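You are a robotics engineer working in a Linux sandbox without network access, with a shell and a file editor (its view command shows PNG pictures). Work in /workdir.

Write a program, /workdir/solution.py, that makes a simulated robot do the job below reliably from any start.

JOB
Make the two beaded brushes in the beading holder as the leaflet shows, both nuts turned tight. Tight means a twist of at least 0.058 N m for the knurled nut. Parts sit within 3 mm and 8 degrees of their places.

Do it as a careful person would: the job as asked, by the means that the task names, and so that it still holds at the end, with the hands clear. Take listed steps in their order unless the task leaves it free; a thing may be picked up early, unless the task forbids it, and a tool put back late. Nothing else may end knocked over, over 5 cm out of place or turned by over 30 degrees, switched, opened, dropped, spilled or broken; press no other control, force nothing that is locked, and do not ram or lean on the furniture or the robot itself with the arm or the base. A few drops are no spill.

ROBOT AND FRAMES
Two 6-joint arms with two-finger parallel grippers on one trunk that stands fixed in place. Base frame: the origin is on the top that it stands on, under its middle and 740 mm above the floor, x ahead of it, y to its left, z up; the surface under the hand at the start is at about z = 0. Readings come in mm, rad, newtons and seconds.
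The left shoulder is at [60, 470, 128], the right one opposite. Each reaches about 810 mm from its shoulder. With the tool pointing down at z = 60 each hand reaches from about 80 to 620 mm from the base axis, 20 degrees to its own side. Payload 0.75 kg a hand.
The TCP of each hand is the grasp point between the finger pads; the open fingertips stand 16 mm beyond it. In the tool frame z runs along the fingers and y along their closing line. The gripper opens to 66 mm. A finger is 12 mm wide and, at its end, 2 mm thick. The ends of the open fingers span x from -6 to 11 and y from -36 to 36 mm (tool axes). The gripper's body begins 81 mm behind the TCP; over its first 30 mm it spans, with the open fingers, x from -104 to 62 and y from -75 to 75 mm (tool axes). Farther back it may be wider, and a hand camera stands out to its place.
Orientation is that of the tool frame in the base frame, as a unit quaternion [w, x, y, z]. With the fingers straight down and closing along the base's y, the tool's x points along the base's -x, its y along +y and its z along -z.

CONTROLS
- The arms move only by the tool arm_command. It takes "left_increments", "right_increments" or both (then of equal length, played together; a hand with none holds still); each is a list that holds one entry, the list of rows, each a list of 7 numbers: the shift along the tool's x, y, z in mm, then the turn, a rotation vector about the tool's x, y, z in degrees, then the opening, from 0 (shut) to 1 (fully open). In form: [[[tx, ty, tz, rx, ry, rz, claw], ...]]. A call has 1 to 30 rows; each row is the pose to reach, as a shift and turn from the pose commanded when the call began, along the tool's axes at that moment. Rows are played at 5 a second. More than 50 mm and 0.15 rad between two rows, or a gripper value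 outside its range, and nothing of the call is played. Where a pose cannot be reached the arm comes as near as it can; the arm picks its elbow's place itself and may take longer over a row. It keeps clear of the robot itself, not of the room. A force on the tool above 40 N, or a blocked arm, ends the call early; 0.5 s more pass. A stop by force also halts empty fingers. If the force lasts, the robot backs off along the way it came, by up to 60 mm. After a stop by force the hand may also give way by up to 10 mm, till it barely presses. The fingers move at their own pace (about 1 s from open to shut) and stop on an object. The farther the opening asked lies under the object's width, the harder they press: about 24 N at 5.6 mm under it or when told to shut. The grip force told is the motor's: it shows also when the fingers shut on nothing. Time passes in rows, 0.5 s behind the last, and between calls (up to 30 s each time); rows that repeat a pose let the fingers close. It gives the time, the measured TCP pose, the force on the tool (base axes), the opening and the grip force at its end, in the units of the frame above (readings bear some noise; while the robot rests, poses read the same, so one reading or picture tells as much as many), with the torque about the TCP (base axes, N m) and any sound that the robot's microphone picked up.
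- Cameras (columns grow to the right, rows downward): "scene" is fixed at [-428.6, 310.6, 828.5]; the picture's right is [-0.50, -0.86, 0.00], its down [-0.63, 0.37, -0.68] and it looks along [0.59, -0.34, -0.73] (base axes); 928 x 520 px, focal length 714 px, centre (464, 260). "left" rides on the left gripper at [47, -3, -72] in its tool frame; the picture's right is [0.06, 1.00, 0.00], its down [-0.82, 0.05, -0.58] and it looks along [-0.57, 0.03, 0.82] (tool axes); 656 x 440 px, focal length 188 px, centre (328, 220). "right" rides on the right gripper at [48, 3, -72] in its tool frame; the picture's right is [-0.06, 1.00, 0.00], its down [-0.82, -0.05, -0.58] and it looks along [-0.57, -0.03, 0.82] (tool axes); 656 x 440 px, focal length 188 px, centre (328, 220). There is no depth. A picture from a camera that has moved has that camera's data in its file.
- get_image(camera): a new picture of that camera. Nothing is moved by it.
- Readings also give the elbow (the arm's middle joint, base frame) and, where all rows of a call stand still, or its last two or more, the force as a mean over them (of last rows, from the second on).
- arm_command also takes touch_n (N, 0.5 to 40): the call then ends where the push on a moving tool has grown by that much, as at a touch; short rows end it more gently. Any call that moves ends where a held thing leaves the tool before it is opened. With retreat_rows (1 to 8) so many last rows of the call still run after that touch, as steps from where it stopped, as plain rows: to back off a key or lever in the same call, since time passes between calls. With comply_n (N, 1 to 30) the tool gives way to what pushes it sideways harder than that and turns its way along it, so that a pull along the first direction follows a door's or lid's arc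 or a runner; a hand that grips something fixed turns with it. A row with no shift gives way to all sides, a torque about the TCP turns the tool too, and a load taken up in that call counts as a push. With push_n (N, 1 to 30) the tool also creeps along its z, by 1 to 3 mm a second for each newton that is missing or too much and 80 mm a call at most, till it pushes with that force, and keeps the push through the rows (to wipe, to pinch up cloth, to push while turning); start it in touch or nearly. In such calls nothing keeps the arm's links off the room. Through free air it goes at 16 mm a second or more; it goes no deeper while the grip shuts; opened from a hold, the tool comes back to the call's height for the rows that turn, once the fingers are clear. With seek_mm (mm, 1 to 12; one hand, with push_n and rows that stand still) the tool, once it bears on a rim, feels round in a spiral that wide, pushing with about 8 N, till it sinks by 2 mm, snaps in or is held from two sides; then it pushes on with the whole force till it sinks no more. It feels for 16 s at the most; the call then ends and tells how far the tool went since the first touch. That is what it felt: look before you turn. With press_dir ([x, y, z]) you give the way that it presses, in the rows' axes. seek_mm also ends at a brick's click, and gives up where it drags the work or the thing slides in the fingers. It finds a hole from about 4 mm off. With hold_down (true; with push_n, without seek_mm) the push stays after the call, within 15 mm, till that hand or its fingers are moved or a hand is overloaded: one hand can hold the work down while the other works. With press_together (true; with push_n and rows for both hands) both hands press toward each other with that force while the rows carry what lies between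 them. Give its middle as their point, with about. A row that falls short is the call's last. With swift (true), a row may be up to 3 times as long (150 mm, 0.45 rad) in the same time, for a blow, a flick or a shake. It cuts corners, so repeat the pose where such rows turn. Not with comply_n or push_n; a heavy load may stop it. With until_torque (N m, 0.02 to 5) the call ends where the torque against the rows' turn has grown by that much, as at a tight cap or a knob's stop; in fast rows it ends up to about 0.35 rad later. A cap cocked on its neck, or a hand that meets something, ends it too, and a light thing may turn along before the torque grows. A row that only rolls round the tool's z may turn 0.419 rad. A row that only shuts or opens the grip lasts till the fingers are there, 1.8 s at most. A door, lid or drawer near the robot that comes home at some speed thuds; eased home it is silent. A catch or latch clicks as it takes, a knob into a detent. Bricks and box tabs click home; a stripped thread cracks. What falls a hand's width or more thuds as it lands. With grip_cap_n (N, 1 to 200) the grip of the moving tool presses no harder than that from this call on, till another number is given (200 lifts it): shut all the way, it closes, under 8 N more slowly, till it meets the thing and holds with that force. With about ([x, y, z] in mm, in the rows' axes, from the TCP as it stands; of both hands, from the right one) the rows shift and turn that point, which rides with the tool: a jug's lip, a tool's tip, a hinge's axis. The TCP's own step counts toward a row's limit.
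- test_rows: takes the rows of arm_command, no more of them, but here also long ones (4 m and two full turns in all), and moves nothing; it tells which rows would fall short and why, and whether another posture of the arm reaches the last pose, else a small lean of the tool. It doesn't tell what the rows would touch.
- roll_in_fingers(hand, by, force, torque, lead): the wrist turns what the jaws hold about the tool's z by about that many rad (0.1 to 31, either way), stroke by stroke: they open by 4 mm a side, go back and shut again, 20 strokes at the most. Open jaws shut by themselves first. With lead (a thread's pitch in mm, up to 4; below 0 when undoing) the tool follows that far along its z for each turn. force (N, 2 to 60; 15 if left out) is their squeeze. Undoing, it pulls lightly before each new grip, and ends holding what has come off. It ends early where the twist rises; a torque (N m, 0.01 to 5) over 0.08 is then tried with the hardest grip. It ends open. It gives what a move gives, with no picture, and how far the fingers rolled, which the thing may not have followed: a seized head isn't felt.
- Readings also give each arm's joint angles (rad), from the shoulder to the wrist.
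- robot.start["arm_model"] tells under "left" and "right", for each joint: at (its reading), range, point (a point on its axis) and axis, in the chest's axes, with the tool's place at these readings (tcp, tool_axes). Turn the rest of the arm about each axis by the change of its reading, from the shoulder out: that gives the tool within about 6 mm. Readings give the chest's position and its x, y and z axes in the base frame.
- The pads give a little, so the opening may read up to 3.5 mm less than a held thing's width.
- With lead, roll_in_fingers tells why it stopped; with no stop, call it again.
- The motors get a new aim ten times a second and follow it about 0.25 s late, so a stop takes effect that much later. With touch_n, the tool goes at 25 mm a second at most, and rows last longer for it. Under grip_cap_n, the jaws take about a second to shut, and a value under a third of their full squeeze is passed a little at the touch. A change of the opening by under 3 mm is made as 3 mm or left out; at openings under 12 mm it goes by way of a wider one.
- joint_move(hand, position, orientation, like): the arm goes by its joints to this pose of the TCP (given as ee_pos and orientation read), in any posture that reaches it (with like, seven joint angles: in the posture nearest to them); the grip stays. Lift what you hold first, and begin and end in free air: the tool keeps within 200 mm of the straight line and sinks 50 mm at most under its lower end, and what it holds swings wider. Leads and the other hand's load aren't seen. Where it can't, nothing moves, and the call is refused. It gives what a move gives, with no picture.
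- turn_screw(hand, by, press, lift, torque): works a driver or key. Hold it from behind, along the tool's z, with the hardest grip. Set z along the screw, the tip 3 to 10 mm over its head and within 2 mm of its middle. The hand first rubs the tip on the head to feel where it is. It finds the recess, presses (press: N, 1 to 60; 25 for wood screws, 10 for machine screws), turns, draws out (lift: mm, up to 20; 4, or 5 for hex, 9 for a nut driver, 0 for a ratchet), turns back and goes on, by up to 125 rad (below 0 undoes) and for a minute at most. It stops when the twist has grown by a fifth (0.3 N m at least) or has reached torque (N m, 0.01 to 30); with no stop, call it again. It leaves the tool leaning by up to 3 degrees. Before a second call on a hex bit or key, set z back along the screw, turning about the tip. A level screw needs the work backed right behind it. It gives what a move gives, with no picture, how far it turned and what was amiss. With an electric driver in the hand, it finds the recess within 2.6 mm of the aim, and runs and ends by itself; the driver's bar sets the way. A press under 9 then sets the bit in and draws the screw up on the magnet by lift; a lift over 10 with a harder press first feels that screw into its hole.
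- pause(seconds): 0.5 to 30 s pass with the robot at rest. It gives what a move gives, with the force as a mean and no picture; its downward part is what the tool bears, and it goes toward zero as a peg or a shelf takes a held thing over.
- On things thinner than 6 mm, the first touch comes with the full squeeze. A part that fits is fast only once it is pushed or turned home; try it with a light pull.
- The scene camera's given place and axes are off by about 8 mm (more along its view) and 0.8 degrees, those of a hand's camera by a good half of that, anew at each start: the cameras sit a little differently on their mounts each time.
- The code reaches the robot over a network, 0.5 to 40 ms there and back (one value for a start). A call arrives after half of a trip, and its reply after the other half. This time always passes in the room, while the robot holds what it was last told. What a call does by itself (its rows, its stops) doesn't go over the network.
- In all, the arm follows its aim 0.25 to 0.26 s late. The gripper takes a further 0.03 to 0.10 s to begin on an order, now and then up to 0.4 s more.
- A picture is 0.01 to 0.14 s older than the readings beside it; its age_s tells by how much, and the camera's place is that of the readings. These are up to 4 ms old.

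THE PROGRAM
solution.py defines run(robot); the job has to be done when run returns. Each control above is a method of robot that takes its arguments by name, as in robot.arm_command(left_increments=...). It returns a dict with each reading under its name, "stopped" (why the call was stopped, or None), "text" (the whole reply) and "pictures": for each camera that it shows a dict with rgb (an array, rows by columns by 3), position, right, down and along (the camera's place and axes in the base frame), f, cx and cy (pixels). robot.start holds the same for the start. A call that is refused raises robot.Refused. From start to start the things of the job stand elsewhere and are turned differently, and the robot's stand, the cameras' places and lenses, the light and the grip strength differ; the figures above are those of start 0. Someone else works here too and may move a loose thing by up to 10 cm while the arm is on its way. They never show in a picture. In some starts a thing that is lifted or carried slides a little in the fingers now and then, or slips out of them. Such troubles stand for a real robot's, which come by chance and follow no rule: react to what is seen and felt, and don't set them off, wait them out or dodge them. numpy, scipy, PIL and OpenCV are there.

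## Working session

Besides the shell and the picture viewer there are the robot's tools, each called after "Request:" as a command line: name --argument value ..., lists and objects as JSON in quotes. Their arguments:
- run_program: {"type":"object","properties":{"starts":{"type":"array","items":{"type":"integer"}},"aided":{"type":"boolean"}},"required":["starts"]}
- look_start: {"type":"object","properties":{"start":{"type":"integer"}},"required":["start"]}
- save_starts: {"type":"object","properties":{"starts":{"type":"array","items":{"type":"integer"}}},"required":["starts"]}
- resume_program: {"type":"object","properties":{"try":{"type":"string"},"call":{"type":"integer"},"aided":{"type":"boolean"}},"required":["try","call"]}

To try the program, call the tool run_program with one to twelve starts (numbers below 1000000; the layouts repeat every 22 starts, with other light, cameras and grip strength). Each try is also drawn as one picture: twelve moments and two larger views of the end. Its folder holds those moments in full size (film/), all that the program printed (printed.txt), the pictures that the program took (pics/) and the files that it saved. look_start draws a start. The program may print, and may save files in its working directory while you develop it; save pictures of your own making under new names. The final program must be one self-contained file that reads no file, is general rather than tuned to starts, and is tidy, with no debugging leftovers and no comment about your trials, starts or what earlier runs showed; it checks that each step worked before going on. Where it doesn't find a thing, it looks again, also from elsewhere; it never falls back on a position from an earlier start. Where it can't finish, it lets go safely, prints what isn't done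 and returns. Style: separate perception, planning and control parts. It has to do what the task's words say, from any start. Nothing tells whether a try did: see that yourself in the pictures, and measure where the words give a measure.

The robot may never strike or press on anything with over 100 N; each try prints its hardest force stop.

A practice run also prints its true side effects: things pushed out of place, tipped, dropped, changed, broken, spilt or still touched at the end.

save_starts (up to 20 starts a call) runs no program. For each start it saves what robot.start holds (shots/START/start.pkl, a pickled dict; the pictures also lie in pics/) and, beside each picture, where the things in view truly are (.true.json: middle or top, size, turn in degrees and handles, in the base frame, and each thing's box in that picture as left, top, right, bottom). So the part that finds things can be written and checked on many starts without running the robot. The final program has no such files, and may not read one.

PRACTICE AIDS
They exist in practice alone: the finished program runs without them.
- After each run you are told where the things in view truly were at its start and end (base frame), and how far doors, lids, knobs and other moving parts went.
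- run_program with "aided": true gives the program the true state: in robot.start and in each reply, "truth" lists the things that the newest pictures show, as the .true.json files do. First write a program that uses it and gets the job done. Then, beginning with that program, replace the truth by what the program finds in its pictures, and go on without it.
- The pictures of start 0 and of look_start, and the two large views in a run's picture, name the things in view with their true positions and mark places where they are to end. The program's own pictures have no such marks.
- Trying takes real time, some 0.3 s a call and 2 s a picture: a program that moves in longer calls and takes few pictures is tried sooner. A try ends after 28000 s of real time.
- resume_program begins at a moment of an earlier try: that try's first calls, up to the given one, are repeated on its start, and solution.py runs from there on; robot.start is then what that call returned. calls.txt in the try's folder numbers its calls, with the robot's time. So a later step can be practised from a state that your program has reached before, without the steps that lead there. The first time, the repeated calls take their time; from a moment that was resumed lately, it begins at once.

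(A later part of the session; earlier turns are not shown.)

```bash
cd /workdir && cat src/00_head.py src/10_facts.py src/20_kinematics.py
```

```text
"""Makes the two beaded brushes in the beading holder.

Parts of this file:
  GEOMETRY    poses and simple solids
  FACTS       sizes of the things, and the leaflet's recipe
  KINEMATICS  the arm's model and its calibration
  PERCEPTION  finding the station, the leaflet, the parts and what a hand holds
  PLANNING    clearance, paths and grasps
  CONTROL     moving the arms
  JOB         the steps of the leaflet, each one checked

Lengths are in mm and angles in rad. A pose is a 4 x 4 matrix; most functions take stacks of them.
"""
import itertools
from contextlib import contextmanager, suppress
from copy import copy
from dataclasses import dataclass, field, replace
from functools import cached_property

import cv2
import numpy as np
from scipy import ndimage
from scipy.sparse.csgraph import dijkstra
from scipy.spatial.transform import Rotation


class Trouble(Exception):
    """A step has not worked."""


# ======================================================================================================
# GEOMETRY
# ======================================================================================================

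X, Y, Z = 0, 1, 2
DEG = np.pi / 180
UP = np.array([0.0, 0.0, 1.0])


def shift(x=0.0, y=0.0, z=0.0):
    """The pose that is only shifted."""
    offset = np.stack(np.broadcast_arrays(x, y, z), axis=-1)
    pose = np.tile(np.eye(4), offset.shape[:-1] + (1, 1))
    pose[..., :3, 3] = offset
    return pose


def turn(axis, angle):
    """The pose that is only turned about the x, y or z axis."""
    pose = shift(np.zeros(np.shape(angle)))
    i, j = (axis + 1) % 3, (axis + 2) % 3
    pose[..., i, i] = pose[..., j, j] = np.cos(angle)
    pose[..., j, i] = np.sin(angle)
    pose[..., i, j] = -np.sin(angle)
    return pose


def on_table(x, y, yaw, z=0.0):
    return shift(x, y, z) @ turn(Z, yaw)


def nudge(step):
    """The pose given by six numbers: a shift and a rotation vector."""
    step = np.asarray(step, float)
    pose = shift(step[..., 0], step[..., 1], step[..., 2])
    turns = Rotation.from_rotvec(step[..., 3:].reshape(-1, 3)).as_matrix()
    pose[..., :3, :3] = turns.reshape(step.shape[:-1] + (3, 3))
    return pose


def gap(first, second):
    """The six numbers that nudge the first pose into the second."""
    between = inverse(first) @ second
    turns = Rotation.from_matrix(between[..., :3, :3].reshape(-1, 3, 3)).as_rotvec()
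    return np.concatenate([place(between), turns.reshape(between.shape[:-2] + (3,))], axis=-1)


def inverse(pose):
    result = np.array(pose)
    result[..., :3, :3] = np.swapaxes(pose[..., :3, :3], -1, -2)
    result[..., :3, 3] = -np.einsum("...ij,...j->...i", result[..., :3, :3], place(pose))
    return result


def place(pose):
    return pose[..., :3, 3]


def axis_of(pose, axis):
    return pose[..., :3, axis]


def carry(pose, points):
    """Points that are given in the frame of a pose, in the frame that the pose is given in."""
    return np.asarray(points, float) @ np.swapaxes(pose[..., :3, :3], -1, -2) + place(pose)[..., None, :]


def length(vectors):
    return np.linalg.norm(vectors, axis=-1)


def unit(vectors):
    return vectors / np.maximum(length(vectors), 1e-9)[..., None]


def wrap(angle, period=2 * np.pi):
    return (angle + period / 2) % period - period / 2


def heading(vectors):
    return np.arctan2(vectors[..., 1], vectors[..., 0])


def slant(vectors):
    """The angle between unit vectors and the vertical."""
    return np.arccos(np.clip(vectors[..., 2], -1, 1))


def pointing(position, direction):
    """A pose whose z axis has this direction and whose y axis is level."""
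    return on_table(*position[:2], heading(direction), position[2]) @ turn(Y, slant(unit(direction)))


def grid(*axes):
    """All combinations of the given values, one in each row."""
    return np.stack(np.meshgrid(*map(np.atleast_1d, axes), indexing="ij"), axis=-1).reshape(-1, len(axes)) * 1.0


def slopes(function, values, step=1e-4):
    """The value of a function that takes stacks of vectors, and its Jacobian."""
    results = function(values + np.vstack([np.zeros(len(values)), step * np.eye(len(values))]))
    return results[0], np.moveaxis(results[1:] - results[0], 0, -1) / step


@dataclass
class Solid:
    """A box, or a cylinder about its z axis, given by its middle and its half sizes."""
    name: str
    pose: np.ndarray
    half: tuple
    round: bool = False

    def moved(self, pose):
        return replace(self, pose=pose @ self.pose)


def block(name, x, y, size, bottom=0.0):
    return Solid(name, shift(x, y, bottom + size[2] / 2), tuple(np.divide(size, 2)))


def cylinder(name, start, end, radius):
    start, end = np.array(start, float), np.array(end, float)
    return Solid(name, pointing((start + end) / 2, end - start), (radius, radius, length(end - start) / 2), True)


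def distances(solids, points):
    """How far the points lie outside each solid; the solids run along the last axis."""
    inward = inverse(np.array([solid.pose for solid in solids])).astype(np.float32)
    half = np.array([solid.half for solid in solids], np.float32)
    is_round = np.array([solid.round for solid in solids])
    flat = np.asarray(points, np.float32).reshape(-1, 3)
    x, y, z = (np.abs(flat @ inward[:, k, :3].T + inward[:, k, 3]) for k in (X, Y, Z))
    x[:, is_round], y[:, is_round] = np.sqrt(x[:, is_round] ** 2 + y[:, is_round] ** 2), 0
    x, y, z = x - half[:, X], y - half[:, Y], z - half[:, Z]
    outside = np.sqrt(np.maximum(x, 0) ** 2 + np.maximum(y, 0) ** 2 + np.maximum(z, 0) ** 2)
    inside = np.minimum(np.maximum(np.maximum(x, y), z), 0)
    return (outside + inside).reshape(np.shape(points)[:-1] + (len(solids),))
# ======================================================================================================
# FACTS
# ======================================================================================================

# The station: the holder, the pin board and the brush rest. Its frame lies on the table under the
# holder's middle; seen from the holder's label, x points away and y to the left.
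HOLDER_TOP = 67.6
HOLDER = block("holder", 0, 0, (59.8, 169.7, HOLDER_TOP))
BOARD = block("board", 0, 275, (109.6, 269.2, 8))
REST = block("rest", 12.3, -235, (144.8, 149.7, 5.2))
WOODWORK = (HOLDER, BOARD, REST)
SOCKET_SIZE = (16.8, 27.8)
SOCKET_Y = {"left": 42.0, "right": -42.0}
FITTINGS = (
    [block("bracket", 0, y, (22, 20, 6)) for y in (-95, 95)]
    + [cylinder("pin", (x, 275 + y, 8), (x, 275 + y, 17), 1.5) for x, y in grid((-29, 29), np.arange(-108, 109, 54))]
    + [block("notch", 53, y, (10, 18, 28)) for y in (-197, -273)]
)

# The leaflet stands like an easel. Its frame lies under its middle, and its face looks toward -x.
LEAFLET_WIDTH, LEAFLET_DEPTH, LEAFLET_HEIGHT, LEAFLET_LEAN = 420.0, 193.0, 265.0, 26 * DEG
LEAFLET_SLOPE = LEAFLET_HEIGHT / np.cos(LEAFLET_LEAN)
LEAFLET_FOOT = shift(-LEAFLET_DEPTH / 2) @ turn(Y, LEAFLET_LEAN)
LEAFLET = (
    Solid("leaflet", LEAFLET_FOOT @ shift(10, 0, LEAFLET_SLOPE / 2), (10, LEAFLET_WIDTH / 2, LEAFLET_SLOPE / 2)),
    block("leaflet", 62, 0, (70, LEAFLET_WIDTH, LEAFLET_HEIGHT)),
    block("leaflet", 20, 0, (130, LEAFLET_WIDTH, 100)),
)

# The robot's own post, in the base frame, and the foot of an arm, about its shoulder.
POST = (
    cylinder("post", (0, 0, 0), (0, 0, 36), 51),
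    cylinder("post", (3, 0, 0), (3, 0, 100), 38),
    cylinder("post", (10, 0, 90), (-160, 0, 570), 21),
)
ARM_FOOT = (
    cylinder("foot", (0, 0, 0), (0, 0, 25), 110),
    cylinder("foot", (0, 0, 0), (0, 0, 85), 98),
    cylinder("foot", (0, 0, 0), (0, 0, 155), 62),
    block("foot", -130, 0, (130, 96, 55)),
)

FULL_OPENING = 66.0
FINGERTIP = np.array([4.0, 0.0, 16.0])


def rings(*profile, squash=1.0):
    """Corners of a turned body about z, from pairs of radius and z; squash narrows it along x."""
    angles = np.linspace(0, 2 * np.pi, 28, endpoint=False)
    return np.vstack([np.c_[r * squash * np.cos(angles), r * np.sin(angles), np.full(len(angles), z)] for r, z in profile])


@dataclass(frozen=True, eq=False)
class Shape:
    """A thing made of convex pieces, with its bore or rod along z. Width is what the fingers span;
    mouths are the ends of z at which a bore opens."""
    width: float
    height: float
    pieces: tuple
    mouths: tuple = (-1, 1)

    @cached_property
    def corners(self):
        return np.vstack(self.pieces)

    def reach_down(self, pose):
        """How far it reaches below its frame's origin."""
        return -(pose[..., 2, :3] @ self.corners.T).min(axis=-1)

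    def resting(self, turns, x, y, floor):
        """Poses, turned like these, in which it touches a level floor."""
        return shift(x, y, floor + self.reach_down(turns)) @ turns


ROUND = Shape(21, 18, (rings(*[(np.sqrt(10.4 ** 2 - z ** 2), z) for z in np.linspace(-9, 9, 11)]),))
DISC = Shape(24, 10, (rings((10.6, -5), (11.8, -3.4), (11.8, 3.4), (10.6, 5)),))
BARREL = Shape(17, 20, (rings(*[(8.5 - 0.022 * z ** 2, z) for z in np.linspace(-10, 10, 7)]),))
CUBE = Shape(16, 16, (np.vstack([grid(*[(-h, h) for h in half]) for half in np.eye(3) + 6.9]),))
NUT = Shape(17, 17, (rings((8.2, -8.5), (8.5, -7.5), (8.5, 3), (6.5, 6.8), (1.5, 8.5)),), mouths=(-1,))
BORE_RADIUS, BORE_MOUTH_DEPTH = 2.7, 1.0

# A brush's frame has the rod along z and the head wide along y; in a socket it is level with the holder's top.
COLLAR_TOP, ROD_TIP, HEAD_LENGTH = 4.4, 76.0, 59.0
BRISTLES = rings((12.8, -26.5), (13.3, -42), (11.5, -52), (7.5, -57), (3, -HEAD_LENGTH), squash=0.58)
FERRULE = rings((13.2, -26.5), (13.2, 1.4), squash=0.6)
COLLAR = rings((13.5, 1.4), (13.5, COLLAR_TOP))
ROD = rings((2, COLLAR_TOP), (2, ROD_TIP))
BRUSH = Shape(4, ROD_TIP + HEAD_LENGTH, (BRISTLES, FERRULE, COLLAR, ROD), mouths=())
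BRISTLES_MIDDLE = -41.0
BRUSH_LYING = turn(Y, 83 * DEG)
CRADLES = shift(-1.5, np.array([-197, -273]), 26) @ turn(Y, np.pi / 2) @ turn(Z, 2 * DEG)
SOCKET_PLAY = 11 * DEG

TIGHT_TWIST = 0.058
WRIST_STIFFNESS = 1.2

# Tints as ranges of hue (degrees) and of strength, measured from the table's colour; see chroma().
TINTS = {
    "wood": ((-47, -19), (0.24, 0.57)), "pale": ((-8, 75), (0.09, 0.3)), "golden": ((-88, -49), (0.33, 2)),
    "pink": ((11, 34), (0.33, 0.9)), "purple": ((45, 75), (0.38, 2)), "blue": ((95, 130), (0.35, 2)),
    "teal": ((155, 195), (0.3, 2)), "green": ((-145, -110), (0.3, 2)), "red": ((-12, 9), (0.7, 2)),
    "brown": ((-19, 2), (0.27, 0.5)),
}


@dataclass(frozen=True, eq=False)
class Kind:
    """A sort of loose thing, with a tint for each piece of its shape."""
    name: str
    shape: Shape
    tints: tuple

    @property
    def tint(self):
        return self.tints[0]


KINDS = {name: Kind(name, shape, tuple(tints.split())) for name, shape, tints in (
    ("pink round bead", ROUND, "pink"), ("blue round bead", ROUND, "blue"), ("red round bead", ROUND, "red"),
    ("gold disc bead", DISC, "golden"), ("silver disc bead", DISC, "pale"),
    ("white cube bead", CUBE, "pale"), ("teal cube bead", CUBE, "teal"), ("green cube bead", CUBE, "green"),
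    ("purple barrel bead", BARREL, "purple"), ("yellow barrel bead", BARREL, "golden"),
    ("knurled nut", NUT, "golden"),
    ("pink blush brush", BRUSH, "pink pale pale pale"), ("brown contour brush", BRUSH, "brown golden golden pale"))}

# The leaflet's steps: what goes into or onto each socket, from the bottom up. Cubes end square with the holder.
RECIPE = {side: [KINDS[name] for name in names] for side, names in {
    "left": ("pink blush brush", "pink round bead", "gold disc bead", "white cube bead", "purple barrel bead", "knurled nut"),
    "right": ("brown contour brush", "teal cube bead", "yellow barrel bead", "silver disc bead", "blue round bead", "knurled nut"),
}.items()}
NUT_LEVEL = 5
STEPS = [(side, level) for level in range(NUT_LEVEL + 1) for side in RECIPE]
CUBE_LEVELS = {side: [kind.shape for kind in kinds].index(CUBE) for side, kinds in RECIPE.items()}


def stack_height(side, level):
    """How high the parts below a level reach over the holder's top."""
    return COLLAR_TOP + sum(kind.shape.height for kind in RECIPE[side][1:level])


def seat(side, level):
    """Where a part belongs, in the station's frame."""
    height = stack_height(side, level) + RECIPE[side][level].shape.height / 2 if level else 0.0
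    return shift(0, SOCKET_Y[side], HOLDER_TOP + height)
# ======================================================================================================
# KINEMATICS
# ======================================================================================================

JOINTS = [0, 1, 3, 4, 5, 6]
TOOL_ALONG_ARM = turn(Y, np.pi / 2)


class Chain:
    """An arm with a waist, a shoulder, an elbow and a wrist whose three axes meet."""

    def __init__(self, model, chest_height):
        points = np.array(model["point"])
        self.base = shift(*points[1] + chest_height * UP)
        upper = points[3] - points[1]
        self.upper = length(upper)
        self.fore = length(points[5] - points[3])
        self.hand = length(model["tcp"] - points[5])
        self.mirror = np.sign(model["axis"][0][Z])
        outward = np.cross(model["axis"][1], UP)
        self.crank = np.arctan2(upper @ outward, upper[Z]) - model["at"][1]
        self.limits = np.array(model["range"])[JOINTS].T

    @property
    def shoulder(self):
        return place(self.base)

    def frames(self, joints):
        """The elbow's place, the wrist's place and the tool's pose."""
        waist, shoulder, elbow, roll, bend, spin = np.moveaxis(joints, -1, 0)
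        plane = self.base @ turn(Z, self.mirror * waist)
        at_elbow = plane @ turn(Y, shoulder + self.crank) @ shift(z=self.upper)
        at_wrist = at_elbow @ turn(Y, elbow - self.crank - np.pi / 2) @ shift(self.fore)
        hand = at_wrist @ turn(X, self.mirror * roll) @ turn(Y, bend) @ turn(X, self.mirror * spin)
        return place(at_elbow), place(at_wrist), hand @ shift(self.hand) @ TOOL_ALONG_ARM

    def tool(self, joints):
        return self.frames(joints)[2]

    def solve(self, tool):
        """The joint angles for a pose of the tool, with the elbow up; NaN where it is out of reach."""
        tool = inverse(self.base) @ tool
        wrist = place(tool) - self.hand * axis_of(tool, Z)
        span, rise = length(wrist), np.arctan2(wrist[..., Z], length(wrist[..., :2]))
        with np.errstate(invalid="ignore"):
            at_shoulder = np.arccos((self.upper ** 2 + span ** 2 - self.fore ** 2) / (2 * self.upper * span))
            at_wrist = np.arccos((self.fore ** 2 + span ** 2 - self.upper ** 2) / (2 * self.fore * span))
        shoulder, dip = np.pi / 2 - rise - at_shoulder - self.crank, at_wrist - rise
        hand = turn(Y, -dip) @ turn(Z, -heading(wrist)) @ tool @ TOOL_ALONG_ARM.T
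        return np.stack([
            self.mirror * heading(wrist), shoulder, dip - shoulder + np.pi / 2,
            self.mirror * np.arctan2(hand[..., 1, 0], -hand[..., 2, 0]),
            np.arccos(np.clip(hand[..., 0, 0], -1, 1)),
            self.mirror * np.arctan2(hand[..., 0, 1], hand[..., 0, 2])], axis=-1)

    def ease(self, joints):
        """How far a posture lies from the joints' ends, a stretched elbow and a straight wrist."""
        low = np.maximum(self.limits[0] + 0.09, (-2.6, -1.0, 0.6, -2.0, 0.3, -np.inf))
        high = np.minimum(self.limits[1] - 0.09, (2.6, 1.2, 2.8, 2.0, np.inf, np.inf))
        return np.nan_to_num(np.minimum(joints - low, high - joints).min(axis=-1), nan=-1.0)

    def weight(self, joints):
        """The torque (N m) that the arm's own weight puts on each joint."""
        step = 1e-4
        elbow, wrist, tool = self.frames(joints[..., None, :] + np.vstack([np.zeros(6), step * np.eye(6)]))
        hand = place(tool @ shift(5, 0, -110))
        energy = 9.81e-3 * (0.72 * elbow[..., Z] + 0.65 * wrist[..., Z] + 0.6 * hand[..., Z])
        return (energy[..., :1] - energy[..., 1:]) / step


class Calibration:
    """What lies between an arm's readings and the truth: each joint's zero and its flex under the arm's
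    weight, the seat of the hand's camera, and the stand of the arm's foot."""
    ZEROS, FLEX, SEAT, STAND = slice(0, 6), slice(6, 12), slice(12, 18), slice(18, 24)
    SPREAD = np.r_[[2 * DEG] * 6, 1e-6, 5e-4, 1e-3, 4e-3, 4e-3, 1e-6,
                   [5.0] * 3, [0.5 * DEG] * 3, 3.5, 3.5, 2.0, 0.45 * DEG, 0.45 * DEG, 1e-6]

    def __init__(self, nominal, given_seat):
        self.nominal, self.given_seat = nominal, given_seat
        self.chain = copy(nominal)
        self.values = np.zeros(len(self.SPREAD))

    def adopt(self, values):
        self.values = values
        self.chain.base = self.nominal.base @ nudge(values[self.STAND])

    def error(self, joints, values=None):
        """True joint angles less those read."""
        values = self.values if values is None else values
        return values[..., self.ZEROS] + values[..., self.FLEX] * self.nominal.weight(joints)

    def as_read(self, joints):
        return joints - self.error(joints - self.error(joints))

    def seat(self, values=None):
        """The camera's pose in the tool frame."""
        return self.given_seat @ nudge((self.values if values is None else values)[..., self.SEAT])

    def camera(self, joints_read, values=None):
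        values = self.values if values is None else values
        stand = self.nominal.base @ nudge(values[..., self.STAND]) @ inverse(self.nominal.base)
        return stand @ self.nominal.tool(joints_read + self.error(joints_read, values)) @ self.seat(values)
```

```bash
cd /workdir && cat src/38_layout.py src/40_paths.py
```

```text
# ======================================================================================================
# PERCEPTION: all that is known of the table
# ======================================================================================================

@dataclass
class Layout:
    """The station's pose, the leaflet's pose in the station's frame, the arms' shoulders, the loose things,
    and how many parts each socket has got."""
    station: np.ndarray
    leaflet: np.ndarray
    shoulders: list
    stock: Stock = field(default_factory=Stock)
    levels: dict = field(default_factory=lambda: dict.fromkeys(RECIPE, 0))

    def seat(self, side, level):
        return self.station @ seat(side, level)

    def stack(self, side):
        return Stack(self.station, side)

    def floor(self, spot):
        return floor_under(self.station, spot)

    def furniture(self):
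        feet = [solid.moved(shift(*shoulder[:2])) for shoulder in self.shoulders for solid in ARM_FOOT]
        station = [*WOODWORK, *FITTINGS, *(solid.moved(self.leaflet) for solid in LEAFLET)]
        return [solid.moved(self.station) for solid in station] + list(POST) + feet

    def stacks(self):
        """What stands in the sockets; a rod is named after its side."""
        solids = []
        for side, level in self.levels.items():
            if level:
                solids += [cylinder("stack", (0, SOCKET_Y[side], HOLDER_TOP), (0, SOCKET_Y[side], HOLDER_TOP + height), radius)
                           for height, radius in ((COLLAR_TOP, 13.5), (stack_height(side, level), 11))]
                solids.append(cylinder(side, (0, SOCKET_Y[side], HOLDER_TOP), (0, SOCKET_Y[side], HOLDER_TOP + ROD_TIP), 2))
        return [solid.moved(self.station) for solid in solids]

    def screens(self):
        """The fixed things that hide what lies behind them."""
        return [solid for solid in self.furniture() + self.stacks() if solid.name not in ("pin", *RECIPE)]

    def solids(self, *but):
        """All obstacles, but for some loose things or the rods of some sides."""
        loose = [solid for thing in self.stock.things if thing not in but for solid in thing.solids]
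        return self.furniture() + [solid for solid in self.stacks() if solid.name not in but] + loose


class Coverage:
    """Which places on the table the hands' cameras have shown from near by."""
    RANGE = 300.0

    def __init__(self, layout):
        cells = grid(np.arange(-140, 481, 20), np.arange(-620, 621, 20), 9)
        cells[:, Z] += [layout.floor(cell) for cell in cells]
        self.cells = cells[distances(layout.screens(), cells).min(axis=1) > 7]
        self.seen, self.ever_seen = np.zeros((2, len(self.cells)), bool)

    def add(self, view, screens):
        pixels = view.project(self.cells)
        shown = view.shows(pixels, 12) & (length(self.cells - view.eye) < self.RANGE) & (view.rays(pixels)[:, Z] < -0.5)
        shown &= sample(view.colours.black, pixels) < 0.5
        shown[shown] = in_sight(view.eye, self.cells[shown], screens, 4.0)
        self.seen |= shown
        self.ever_seen |= shown

    @property
    def shown(self):
        return self.cells[self.ever_seen]

    def mark(self, spot, radius, seen):
        self.seen[length((self.cells - spot)[:, :2]) <= radius] = seen

    def next_spot(self, around, radius):
        """The unseen place near a spot that has most unseen ones round it; None if there is none."""
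        apart = length((self.cells - around)[:, :2])
        wanted = ~self.seen & (apart < radius)
        if not wanted.any():
            return None
        cells, weights = self.cells[wanted], np.exp(-apart[wanted] / 110)
        return cells[np.argmax(np.exp(-0.5 * (length(cells[:, None] - cells) / 60) ** 2) @ weights)]
# ======================================================================================================
# PLANNING: clearance and paths
# ======================================================================================================

def balls(xs, ys, zs, radius):
    """Rows of x, y, z and radius."""
    return grid(xs, ys, zs, radius)


def finger_balls():
    """One finger, with y counted from its gripping face at the tip."""
    profile = np.array([  # z, least x, most x, inner y, outer y
        (-81, -20, 20, 7, 28), (-60, -20, 20, 7, 28), (-40, -25, 30, 5, 27), (-20, -17, 20, 3, 19),
        (0, -7, 13, 1.5, 9), (16, -1, 10, 0, 2.6)], float).T
    rows = []
    for z in (14.7, 10, 4, -4, -14, -26, -42, -62):
        low, high, inner, outer = (np.interp(z, profile[0], column) for column in profile[1:])
        radius = (outer - inner) / 2
        rows.append(balls(np.linspace(low + radius, high - radius, 3), inner + radius, z, radius))
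    return np.vstack(rows)


NO_LOAD = np.zeros((0, 4))
FINGER_BALLS = finger_balls()
BODY_BALLS = np.vstack([
    balls((-22, -5, 12), np.linspace(-63, 63, 8), -87, 17),
    balls((-22, -3), (-12, 12), -117, 25),
    balls((-93, -68), (-10, 10), (-106, -127), 20),
    balls((33, 51), 0, -84, 17),
    balls(0, 0, (-150, -175, -200), 40)])


def hand_balls(opening):
    finger = FINGER_BALLS + (0, opening / 2, 0, 0)
    return np.vstack([finger, finger * (1, -1, 1, 1), BODY_BALLS])


def link_balls(chain, elbow, wrist):
    """Places and radii of balls that fill the upper arm and the forearm."""
    along = np.linspace(0, 1, 7)[:, None]
    upper = chain.shoulder + (elbow - chain.shoulder)[..., None, :] * along[3:]
    fore = elbow[..., None, :] + (wrist - elbow)[..., None, :] * along[1:-1]
    return np.concatenate([upper, fore], axis=-2), np.r_[[58.0] * 4, [42.0] * 5]


def arm_solids(chain, joints):
    """An arm as an obstacle to the other."""
    elbow, wrist, tool = chain.frames(joints)
    return [cylinder("arm", chain.shoulder, elbow, 65), cylinder("arm", elbow, wrist, 50),
            Solid("arm", tool @ shift(0, 0, -110), (40, 40, 128)), Solid("arm", tool @ shift(-22, 0, -105), (86, 76, 36)),
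            Solid("arm", tool @ shift(0, 0, -40), (30, 62, 56))]


@dataclass
class Space:
    """The room that one arm has, with this opening and with a load given as balls in the tool frame."""
    chain: Chain
    solids: list
    opening: float
    load: np.ndarray = field(default_factory=NO_LOAD.copy)

    def ball_gaps(self, joints):
        """For each posture, the gaps of all balls to all solids and, last, to the table; in portions."""
        shape = np.vstack([hand_balls(self.opening), self.load])
        for part in np.array_split(np.nan_to_num(joints).reshape(-1, 6), joints.size // 600 + 1):
            elbow, wrist, tool = self.chain.frames(part)
            links, link_radii = link_balls(self.chain, elbow, wrist)
            points = np.concatenate([carry(tool, shape[:, :3]), links], axis=-2)
            apart = np.concatenate([distances(self.solids, points), points[..., Z:]], axis=-1)
            yield apart - np.r_[shape[:, 3], link_radii][:, None]

    def gaps(self, joints):
        """For each posture, the least gap to each solid and to the table."""
        return np.concatenate([gaps.min(axis=-2) for gaps in self.ball_gaps(joints)]).reshape(joints.shape[:-1] + (-1,))

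    def split_gaps(self, joints, floor):
        """The least gap, without and with those of the fingers' ends to whatever lies no higher than a
        floor. In the former the fingers' ends, which are placed finely, count as farther off."""
        supports = np.array([top_of(solid) < floor + 0.5 for solid in self.solids] + [True])
        ends = np.nonzero(hand_balls(self.opening)[:, Z] > -20)[0]
        rows = []
        for gaps in self.ball_gaps(joints):
            least = gaps.min(axis=(1, 2))
            gaps[:, ends[:, None], supports] = np.inf
            gaps[:, ends] *= 2.5
            rows.append((gaps.min(axis=(1, 2)), least))
        return [np.concatenate(column).reshape(joints.shape[:-1]) for column in zip(*rows)]

    def clearance(self, joints):
        """The least gap to anything; far below zero for a posture that the arm can't take."""
        return np.where(self.chain.ease(joints) < 0, -999.0, self.gaps(joints).min(axis=-1))


JOINT_LEVERS = np.array([450.0, 450.0, 380.0, 280.0, 280.0, 220.0])
UNSEEN_HEIGHT = 20.0


def between(first, second, spacing=14.0):
    """Postures from one to another, straight through the joints' space."""
    return np.linspace(first, second, int(length((second - first) * JOINT_LEVERS) / spacing) + 2)


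def straight(chain, first, second, spacing=4.0):
    """Postures that take the tool along a straight line."""
    spin = gap(first, second)[3:]
    count = int(max(length(place(second) - place(first)), 200 * length(spin)) / spacing) + 2
    poses = first @ nudge(np.linspace(np.zeros(6), np.r_[0, 0, 0, spin], count))
    poses[:, :3, 3] = np.linspace(place(first), place(second), count)
    return chain.solve(poses)


def detours(chain, start, goal):
    """Postures above and beside the direct way, through which a path may lead."""
    direct = chain.tool(np.linspace(start, goal, 5))
    inward = unit((chain.shoulder - place(direct)) * (1, 1, 0))
    offsets = np.vstack([grid((0, 45, 110, 190), (-70, 0, 70, 160), 0), grid((20, 75), (-35, 0, 35), (-50, 0, 50))])
    poses = [shift(*(UP * lift + inward * pull + np.cross(UP, inward) * aside).T) @ direct for lift, pull, aside in offsets]
    postures = chain.solve(np.concatenate(poses))
    spun = [np.c_[postures[:, :5], np.full(len(postures), end[5])] for end in (start, goal)]
    return np.vstack([postures] + spun)


def plan_path(space, start, goal, margin):
    """A short path that keeps the margin, also over unseen things on the table, but for its ends where
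    these have less; None if there is none."""
    ends = np.array([start, goal])
    end_gaps = space.gaps(ends)
    margins = np.r_[np.full(len(space.solids), margin), margin + UNSEEN_HEIGHT]

    def is_free(postures):
        from_ends = length((postures[:, None] - ends) * JOINT_LEVERS)[..., None]
        needed = np.minimum(margins, (end_gaps - 1.5 + 0.06 * from_ends).min(axis=1))
        return np.all(space.gaps(postures) >= needed, axis=-1)

    if is_free(between(start, goal)).all():
        return ends
    nodes = detours(space.chain, start, goal)
    nodes = nodes[space.chain.ease(nodes) > 0]
    nodes = np.vstack([ends, nodes[is_free(nodes)]])
    costs = length((nodes[:, None] - nodes) * JOINT_LEVERS) + 40
    costs[0, 1] = costs[1, 0] = 0
    checked = set()
    for _ in range(400):
        _, previous = dijkstra(costs, indices=1, return_predecessors=True)
        if previous[0] < 0:
            break
        route = [0]
        while route[-1] != 1:
            route.append(previous[route[-1]])
        for a, b in set(zip(route, route[1:])) - checked:
            postures = between(nodes[a], nodes[b])
            free = is_free(postures)
            if not free.all():
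                worst = postures[~free][np.sum(~free) // 2]
                costs[passes_near(nodes, worst, min(12.0, 0.25 * length((worst - ends) * JOINT_LEVERS).min()))] = 0
                costs[a, b] = costs[b, a] = 0
                break
            checked.add((a, b))
        else:
            return nodes[route]
    return None


def passes_near(nodes, posture, distance):
    """Which straight ways between two nodes come this near to a posture."""
    offsets = (nodes - posture) * JOINT_LEVERS
    products = offsets @ offsets.T
    own = np.diag(products)
    spans = own[:, None] + own - 2 * products + 1e-6
    along = np.clip((own[:, None] - products) / spans, 0, 1)
    return own[:, None] - 2 * along * (own[:, None] - products) + along ** 2 * spans < distance ** 2


def tool_down(position, yaw, tilt=0.0):
    """A pose of the tool that points down. Its camera looks toward the heading yaw; a tilt above zero
    swings the fingers that way too, and the body back over the camera's side."""
    position = np.asarray(position, float)
    return on_table(position[..., X], position[..., Y], yaw, position[..., Z]) @ turn(Y, np.pi - tilt)
```

```bash
cd /workdir && cat src/42_grasps.py src/44_planner.py
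```

```text
# ======================================================================================================
# PLANNING: grasps
# ======================================================================================================

HOVER = 42.0
FINGER_ROOM = 14.0
RELEASE_ROOM = 9.0
ROD_GRIP = 23.0
SIDE_HOVER, SIDE_OPENING = 95.0, 44.0


def load_balls(shape, held):
    """A held thing as balls in the tool frame."""
    if shape is BRUSH:
        own = np.vstack([balls(0, (-5, 5), np.arange(-52, 0, 11), 8), balls(0, 0, np.arange(10, ROD_TIP, 9), 3)])
    else:
        own = balls(0, 0, 0, min(shape.width, shape.height) / 2)
    return np.c_[carry(held, own[:, :3]), own[:, 3]]


def spins(shape):
    """Turns about its own axis that leave a shape as it is."""
    return turn(Z, np.arange(0, 360, {CUBE: 90, BRUSH: 180}.get(shape, 15)) * DEG)


def equivalents(shape, pose):
    """All frames that describe a thing as it lies."""
    if shape not in (CUBE, BRUSH) and abs(pose[Z, Z]) < 0.99:
        pose = pointing(place(pose), axis_of(pose, Z))
    frames = pose @ spins(shape)
    return np.concatenate([frames, frames @ turn(Y, np.pi)]) if len(shape.mouths) == 2 else frames


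@dataclass
class Grasps:
    """Ways to take a thing: frames on it, poses of such a frame in the tool frame, and a cost for each
    pair of a hold and a frame."""
    frames: np.ndarray
    holds: np.ndarray
    costs: np.ndarray

    @property
    def takes(self):
        return self.frames @ inverse(self.holds)[:, None]


def part_hold(half_height, tilt, roll=0.0, along=FINGERTIP[X]):
    """The pose of an upright part in the tool frame, with the fingertips clear of what it stands on."""
    past_middle = (half_height - 1.8 - 5 * np.abs(np.sin(tilt)) - 16 * np.abs(np.sin(roll))) / np.cos(tilt)
    return shift(along, 0, FINGERTIP[Z] - np.clip(past_middle, 1.5, 6)) @ turn(X, roll) @ turn(Y, tilt - np.pi)


NUT_HOLD = part_hold(NUT.height / 2, 0.0, along=0.0)


def exact_grasps(shape, pose, for_screwing=False):
    """Grasps in which the fingers lie along the thing, so that it can be turned over or fitted. A brush is
    held by its rod, best with the camera on the side of its head."""
    frames = equivalents(shape, pose)
    if shape is BRUSH:
        tilts, rolls = grid((-62, -55, -48, -41, -34, 34, 41, 48, 55, 62), (0, 4, -4, 10, -10, 17, -17, 24, -24)).T
        holds = shift(FINGERTIP[X], 0, 9) @ turn(Y, tilts * DEG - np.pi) @ shift(z=-ROD_GRIP) @ turn(Z, rolls * DEG)
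        costs = np.abs(np.abs(tilts) - 48) / 3 + 8 * (tilts < 0)
    elif for_screwing:
        holds, costs = NUT_HOLD[None], np.zeros(1)
    else:
        tilts = np.array((0, 6, -6, 12, -12, 22, -22, 32, -32, -37, 41, -41, -45, 49, -49, 53))
        holds, costs = part_hold(shape.height / 2, tilts * DEG), np.abs(tilts) / 2.5
    return Grasps(frames, holds, costs[:, None] + np.zeros(len(frames)))


def rough_grasps(shape, pose):
    """Grasps from any side, which only serve to fetch a part out of a cramped place."""
    frames = shift(*place(pose)) @ turn(Z, np.arange(0, 360, 7.5) * DEG)
    spans = np.ptp(carry(inverse(frames) @ pose, shape.corners)[..., Y], axis=-1)
    tilts, rolls = grid((0, 5, -5, 10, -10, 17, -17, 25, -25, 35, -35, 45, -45), (0, 10, -10)).T
    costs = (8 + np.abs(tilts) / 5 + np.abs(rolls) / 2)[:, None] + 2.5 * (spans - spans.min())
    return Grasps(frames, part_hold(shape.reach_down(pose), tilts * DEG, rolls * DEG), costs)


def as_gripped(planned, measured):
    """The pose in which the shut fingers hold a thing that lies so between the open ones: they centre
    it, and square it as planned, but leave its pitch."""
    pitch = gap(inverse(planned), inverse(measured))[3 + Y]
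    return shift(measured[X, 3], planned[Y, 3], measured[Z, 3]) @ turn(Y, -pitch) @ shift(*-place(planned)) @ planned


def crowding(space, tools, floor, lifts):
    """A cost for each pose of the tool that is reached straight from above, through the given heights
    over it: infinite where something is in the way, and small where there is room all round."""
    postures = np.array([space.chain.solve(shift(z=lift) @ tools) for lift in lifts])
    ease, lopsided = space.chain.ease(postures).min(axis=0), np.abs(axis_of(tools, Y)[..., Z])
    possible = (ease > 0) & (axis_of(tools, Z)[..., Z] < -0.42) & (lopsided < 0.42)
    possible &= np.ptp(np.nan_to_num(postures), axis=0).max(axis=-1) < 1.2
    room = np.full(ease.shape, np.inf)
    for level in postures:
        if possible.any():
            body, tips = space.split_gaps(level[possible], floor)
            room[possible] = np.minimum(room[possible], body)
            possible[possible] = (body > 2.5) & (tips > 0)
    return np.where(possible, np.maximum(22 - room, 0) ** 2 / 9 + 25 * (np.maximum(0.3 - ease, 0) + lopsided), np.inf)


def take_costs(space, takes, floor):
    return crowding(space, takes, floor, (0, 14, HOVER))


@dataclass
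class Target:
    """Where a thing is to go: its possible poses, the height that it then rests on, how far above that
    the straight way down begins, and the side whose socket it is, if any."""
    poses: np.ndarray
    floor: float
    descent: float
    side: str = None

    def puts(self, space, held):
        """The tool's poses on setting it down, with their costs."""
        tools = self.poses @ inverse(held)
        return tools, crowding(space, tools, self.floor, np.linspace(0, self.descent, 4))


@dataclass
class Transfer:
    """A way to move a thing: the hand, the thing's pose in the tool frame, the tool's poses on taking it
    and on setting it down, and the target."""
    hand: str
    held: np.ndarray
    take: np.ndarray
    put: np.ndarray
    target: Target
    cost: float


def cheapest(transfers):
    return min(filter(None, transfers), key=lambda transfer: transfer.cost, default=None)


def plan_transfer(hand, taking, putting, pose, floor, grasps, target):
    """The cheapest transfer of a thing, or None. Taking and putting are the arm's spaces then; the
    target's poses are those of the grasps' frames."""
    takes, best = grasps.takes, None
    costs = grasps.costs + take_costs(taking, takes, floor)
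    for k in np.argsort(costs.min(axis=1)):
        if costs[k].min() >= (best.cost if best else np.inf):
            break
        puts, put_costs = target.puts(putting, grasps.holds[k])
        wrist_turns = np.nan_to_num(taking.chain.solve(takes[k])[:, None, 5] - taking.chain.solve(puts)[:, 5])
        totals = costs[k][:, None] + put_costs + 0.6 * np.abs(wrist_turns)
        i, j = np.unravel_index(np.argmin(totals), totals.shape)
        if np.isfinite(totals[i, j]):
            own = replace(target, poses=target.poses @ inverse(grasps.frames[i]) @ pose)
            best = cheapest([best, Transfer(hand, inverse(takes[k, i]) @ pose, takes[k, i], puts[j], own, totals[i, j])])
    return best
# ======================================================================================================
# PLANNING: where to look from, and which move to make
# ======================================================================================================

SIGHT_ORIGIN, SIGHT_LINE = np.array([47.0, 0.0, -72.0]), np.array([-0.163, 0.0, 0.987])
SIGHT_TURNS = grid(np.arange(0, 360, 20), np.arange(-40, 41, 10)) * DEG
YAWS = turn(Z, np.arange(0, 360, 15) * DEG)

# Costs: of a transfer that is still easy, of going by way of the table, and of a take that has failed.
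EASY, RELAY, SHUNNED = 30.0, 25.0, 60.0


def ready_turns(shape):
    """The turns in which a thing lies ready to be brought to its seat."""
    return YAWS @ BRUSH_LYING if shape is BRUSH else YAWS


def table_target(shape, turns, spot):
    return Target(shape.resting(turns, spot[X], spot[Y], 0.0), 0.0, HOVER)


def parking(chain):
    """The posture in which an arm waits, out of the other's way."""
    return chain.solve(tool_down(chain.shoulder * (1, 1, 0) + (220, -20 * np.sign(chain.shoulder[Y]), 230), 0.0))


class Planner:
    """Plans for one arm at a time, with the other one parked."""

    def __init__(self, layout, chains):
        self.layout, self.chains = layout, chains
        self.shunned = []

    def space(self, hand, opening, *but):
        other = next(chain for name, chain in self.chains.items() if name != hand)
        return Space(self.chains[hand], self.layout.solids(*but) + arm_solids(other, parking(other)), opening)

    def viewpoints(self, hand, opening, spot, distance, wanted_slant, earlier):
        """Postures that show a spot clear of the fingers, with costs; earlier eyes are to be avoided."""
        ranges = distance * np.array([1.0, 1.25, 1.6])[:, None]
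        tools = (tool_down(spot, *SIGHT_TURNS.T)[:, None] @ shift(*-(SIGHT_ORIGIN + SIGHT_LINE * ranges).T)).reshape(-1, 4, 4)
        postures = self.chains[hand].solve(tools)
        eyes = carry(tools, [SIGHT_ORIGIN])[:, 0]
        usable = self.chains[hand].ease(postures) > 0.05
        screens = [solid for solid in self.layout.screens() if solid.name != "stack" or distances([solid], spot)[0] > 4.5]
        usable[usable] = in_sight(eyes[usable], spot, screens, 4.0)
        postures, eyes = postures[usable], eyes[usable]
        if not usable.any():
            return postures, np.zeros(0)
        room, lines = self.space(hand, opening).clearance(postures), unit(eyes - spot)
        costs = (np.abs(slant(lines) - wanted_slant) / DEG + 70 * (length(eyes - spot) / distance - 1)
                 + 1.5 * np.maximum(32 - room, 0) + 25 * ~in_sight(eyes, spot + 14 * lines, screens, 12.0))
        for eye in earlier:
            costs += 1.2 * np.maximum(60 - np.arccos(np.clip(lines @ unit(eye - spot), -1, 1)) / DEG, 0)
        return postures[room > 14], costs[room > 14]

    def transfer(self, thing, grasps, target):
        """The cheapest transfer by either arm, or None."""
        width, floor = thing.kind.shape.width, self.layout.floor(thing.middle)
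        for take in self.shunned:
            apart = gap(take, grasps.takes)
            is_alike = (length(apart[..., :3]) < 20) & (length(apart[..., 3:]) < 20 * DEG)
            grasps = replace(grasps, costs=grasps.costs + SHUNNED * is_alike)
        return cheapest(
            plan_transfer(hand, self.space(hand, width + FINGER_ROOM, thing),
                          self.space(hand, width + RELEASE_ROOM, thing, target.side), thing.pose, floor, grasps, target)
            for hand in self.chains)

    def direct(self, thing, side, level):
        """The transfer that brings a thing to its seat, or None."""
        shape = thing.kind.shape
        if shape is BRUSH:
            floor, descent = HOLDER_TOP + COLLAR_TOP, HEAD_LENGTH + 20
        elif is_upright(thing.kind, thing.pose):
            floor, descent = HOLDER_TOP + stack_height(side, level), ROD_TIP - stack_height(side, level) + 20
        else:
            return None
        target = Target(self.layout.seat(side, level) @ spins(shape), floor, descent, side)
        return self.transfer(thing, exact_grasps(shape, thing.pose, shape is NUT), target)

    def staging_spots(self, thing, near, cells, count=7):
        """Places among these cells on the bare table that have room all round, best first."""
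        cells = cells[(cells[:, Z] < 10) & (cells[:, X] > -30)] * (1, 1, 0)
        low, high = (distances(self.layout.solids(thing), cells + z * UP).min(axis=1) for z in (10, 110))
        needed = 85 if thing.kind.shape is BRUSH else 40
        costs = (0.12 * length(cells - near) + 0.05 * length(cells - thing.middle)
                 + 0.6 * np.maximum(needed + 25 - low, 0) + 0.5 * np.maximum(115 - high, 0))
        costs[low < needed] = np.inf
        spots = []
        while len(spots) < count and np.isfinite(costs.min()):
            spots.append(cells[np.argmin(costs)])
            costs[length(cells - spots[-1]) < 65] = np.inf
        return spots

    def stagings(self, thing, spot):
        """Transfers to a spot on the table, the most useful first: one that makes the thing ready for its
        seat, one that lays down a nut that stands on its head, and one that leaves a part as it is."""
        shape, grasps = thing.kind.shape, exact_grasps(thing.kind.shape, thing.pose)
        yield self.transfer(thing, grasps, table_target(shape, ready_turns(shape), spot))
        if shape is NUT and thing.pose[Z, Z] < -0.9:
            yield self.transfer(thing, grasps, table_target(shape, np.concatenate([YAWS @ turn(Y, k * np.pi / 2) for k in (1, -1)]), spot))
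        if shape is not BRUSH:
            target = Target(shift(*spot[:2], shape.reach_down(thing.pose)) @ YAWS, 0.0, HOVER)
            yield self.transfer(thing, rough_grasps(shape, thing.pose), target)

    def relay(self, thing, side, level, cells):
        """The transfer to a place on the table from which a thing goes on best, or None. Its cost includes
        that of going on."""
        best = None
        for number, spot in enumerate(self.staging_spots(thing, place(self.layout.seat(side, level)), cells)):
            for transfer in filter(None, self.stagings(thing, spot)):
                if best is None or transfer.cost + RELAY < best.cost:
                    best = cheapest([best, self.with_way_on(thing, transfer, side, level)])
                if transfer.cost < 1.5 * EASY:
                    break
            if best and best.cost < RELAY + EASY * (1 + number / 2):
                break
        return best

    def with_way_on(self, thing, transfer, side, level):
        """A transfer to the table, narrowed to the pose from which the thing goes on best."""
        shape = thing.kind.shape
        puts, costs = transfer.target.puts(self.space(transfer.hand, shape.width + RELEASE_ROOM, thing), transfer.held)
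        others = Planner(replace(self.layout, stock=Stock([each for each in self.layout.stock.things if each is not thing])), self.chains)
        if is_upright(thing.kind, transfer.put @ transfer.held):
            onward = others.onward_cost(replace(thing, pose=transfer.put @ transfer.held), side, level)
            return replace(transfer, cost=transfer.cost + RELAY + onward)
        options = [replace(transfer, put=put, target=replace(transfer.target, poses=pose[None]), cost=(
            transfer.cost + cost - costs.min() + RELAY + others.onward_cost(replace(thing, pose=pose), side, level)))
            for put, pose, cost in list(zip(puts, transfer.target.poses, costs))[::2] if cost < costs.min() + 10]
        return cheapest(options)

    def onward_cost(self, thing, side, level):
        """What it would cost to bring a thing to its seat, or first to stand it up."""
        shape = thing.kind.shape
        if shape is BRUSH or is_upright(thing.kind, thing.pose):
            extra, transfer = 0.0, self.direct(thing, side, level)
        else:
            extra, transfer = RELAY, self.transfer(thing, exact_grasps(shape, thing.pose), table_target(shape, YAWS, thing.middle))
        return extra + (transfer.cost if transfer else 5 * EASY)

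    def next_move(self, thing, side, level, cells):
        """The best next move of a thing on its way to its seat, or None."""
        direct = self.direct(thing, side, level)
        return direct if direct and direct.cost < RELAY + EASY else cheapest([direct, self.relay(thing, side, level, cells)])

    def refuge(self, hand, kind, held, tool, cells):
        """A target on the table for a thing that is held and can't go on, in whatever way it may lie."""
        shape = kind.shape
        thing, space = Thing(kind, tool @ held, 0.0, 0.0), self.space(hand, shape.width + RELEASE_ROOM)
        for turns in (ready_turns(shape), YAWS @ turn(Y, np.pi) @ shift(*-place(held)) @ held):
            for spot in self.staging_spots(thing, thing.middle, cells):
                target = table_target(shape, turns, spot)
                if np.isfinite(target.puts(space, held)[1].min()):
                    return target
        raise Trouble(f"there is no place to put the {kind.name} down")

    def screwing_arm(self, side):
        """The arm that is most at ease upright over a nut, and a pose of its tool round the nut."""
        tools = self.layout.seat(side, NUT_LEVEL) @ spins(NUT) @ inverse(NUT_HOLD)
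        hand = max(self.chains, key=lambda name: self.chains[name].ease(self.chains[name].solve(tools)).max())
        return hand, tools[0]

    def cube_turning(self, side, first_yaw, last_yaw):
        """The transfer that turns a mounted cube, which is held from the side under the upper beads; or None."""
        level, tilts = CUBE_LEVELS[side], np.array((50, 55, 60, -50, -55, -60)) * DEG
        poses = shift(z=1.5) @ self.layout.seat(side, level) @ turn(Z, np.array([first_yaw, last_yaw]))
        holds = (part_hold(CUBE.height / 2, tilts)[:, None] @ spins(CUBE)).reshape(-1, 4, 4)
        tools = poses[:, None] @ inverse(holds)
        target, transfers = Target(poses[1:], HOLDER_TOP + stack_height(side, level), SIDE_HOVER, side), []
        for hand, chain in self.chains.items():
            costs = crowding(self.space(hand, SIDE_OPENING, side), tools, target.floor, np.linspace(0, SIDE_HOVER, 4)).sum(axis=0)
            costs[~(np.ptp(chain.solve(tools), axis=0).max(axis=-1) < 1.5)] = np.inf
            transfers += [Transfer(hand, holds[k], *tools[:, k], target, costs[k]) for k in np.nonzero(np.isfinite(costs))[0]]
        return cheapest(transfers)

    def is_hemmed_in(self, thing):
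        """Whether a part is harder to take once the brushes stand beaded in the holder, and hard at that."""
        built = Planner(replace(self.layout, levels=dict.fromkeys(RECIPE, NUT_LEVEL + 1)), self.chains)
        later = built.least_take_cost(thing)
        return later > EASY and not later < self.least_take_cost(thing) + 5

    def least_take_cost(self, thing):
        grasps, floor = exact_grasps(thing.kind.shape, thing.pose), self.layout.floor(thing.middle)
        spaces = [self.space(hand, thing.kind.shape.width + FINGER_ROOM, thing) for hand in self.chains]
        return min(np.min(grasps.costs + take_costs(space, grasps.takes, floor)) for space in spaces)
```

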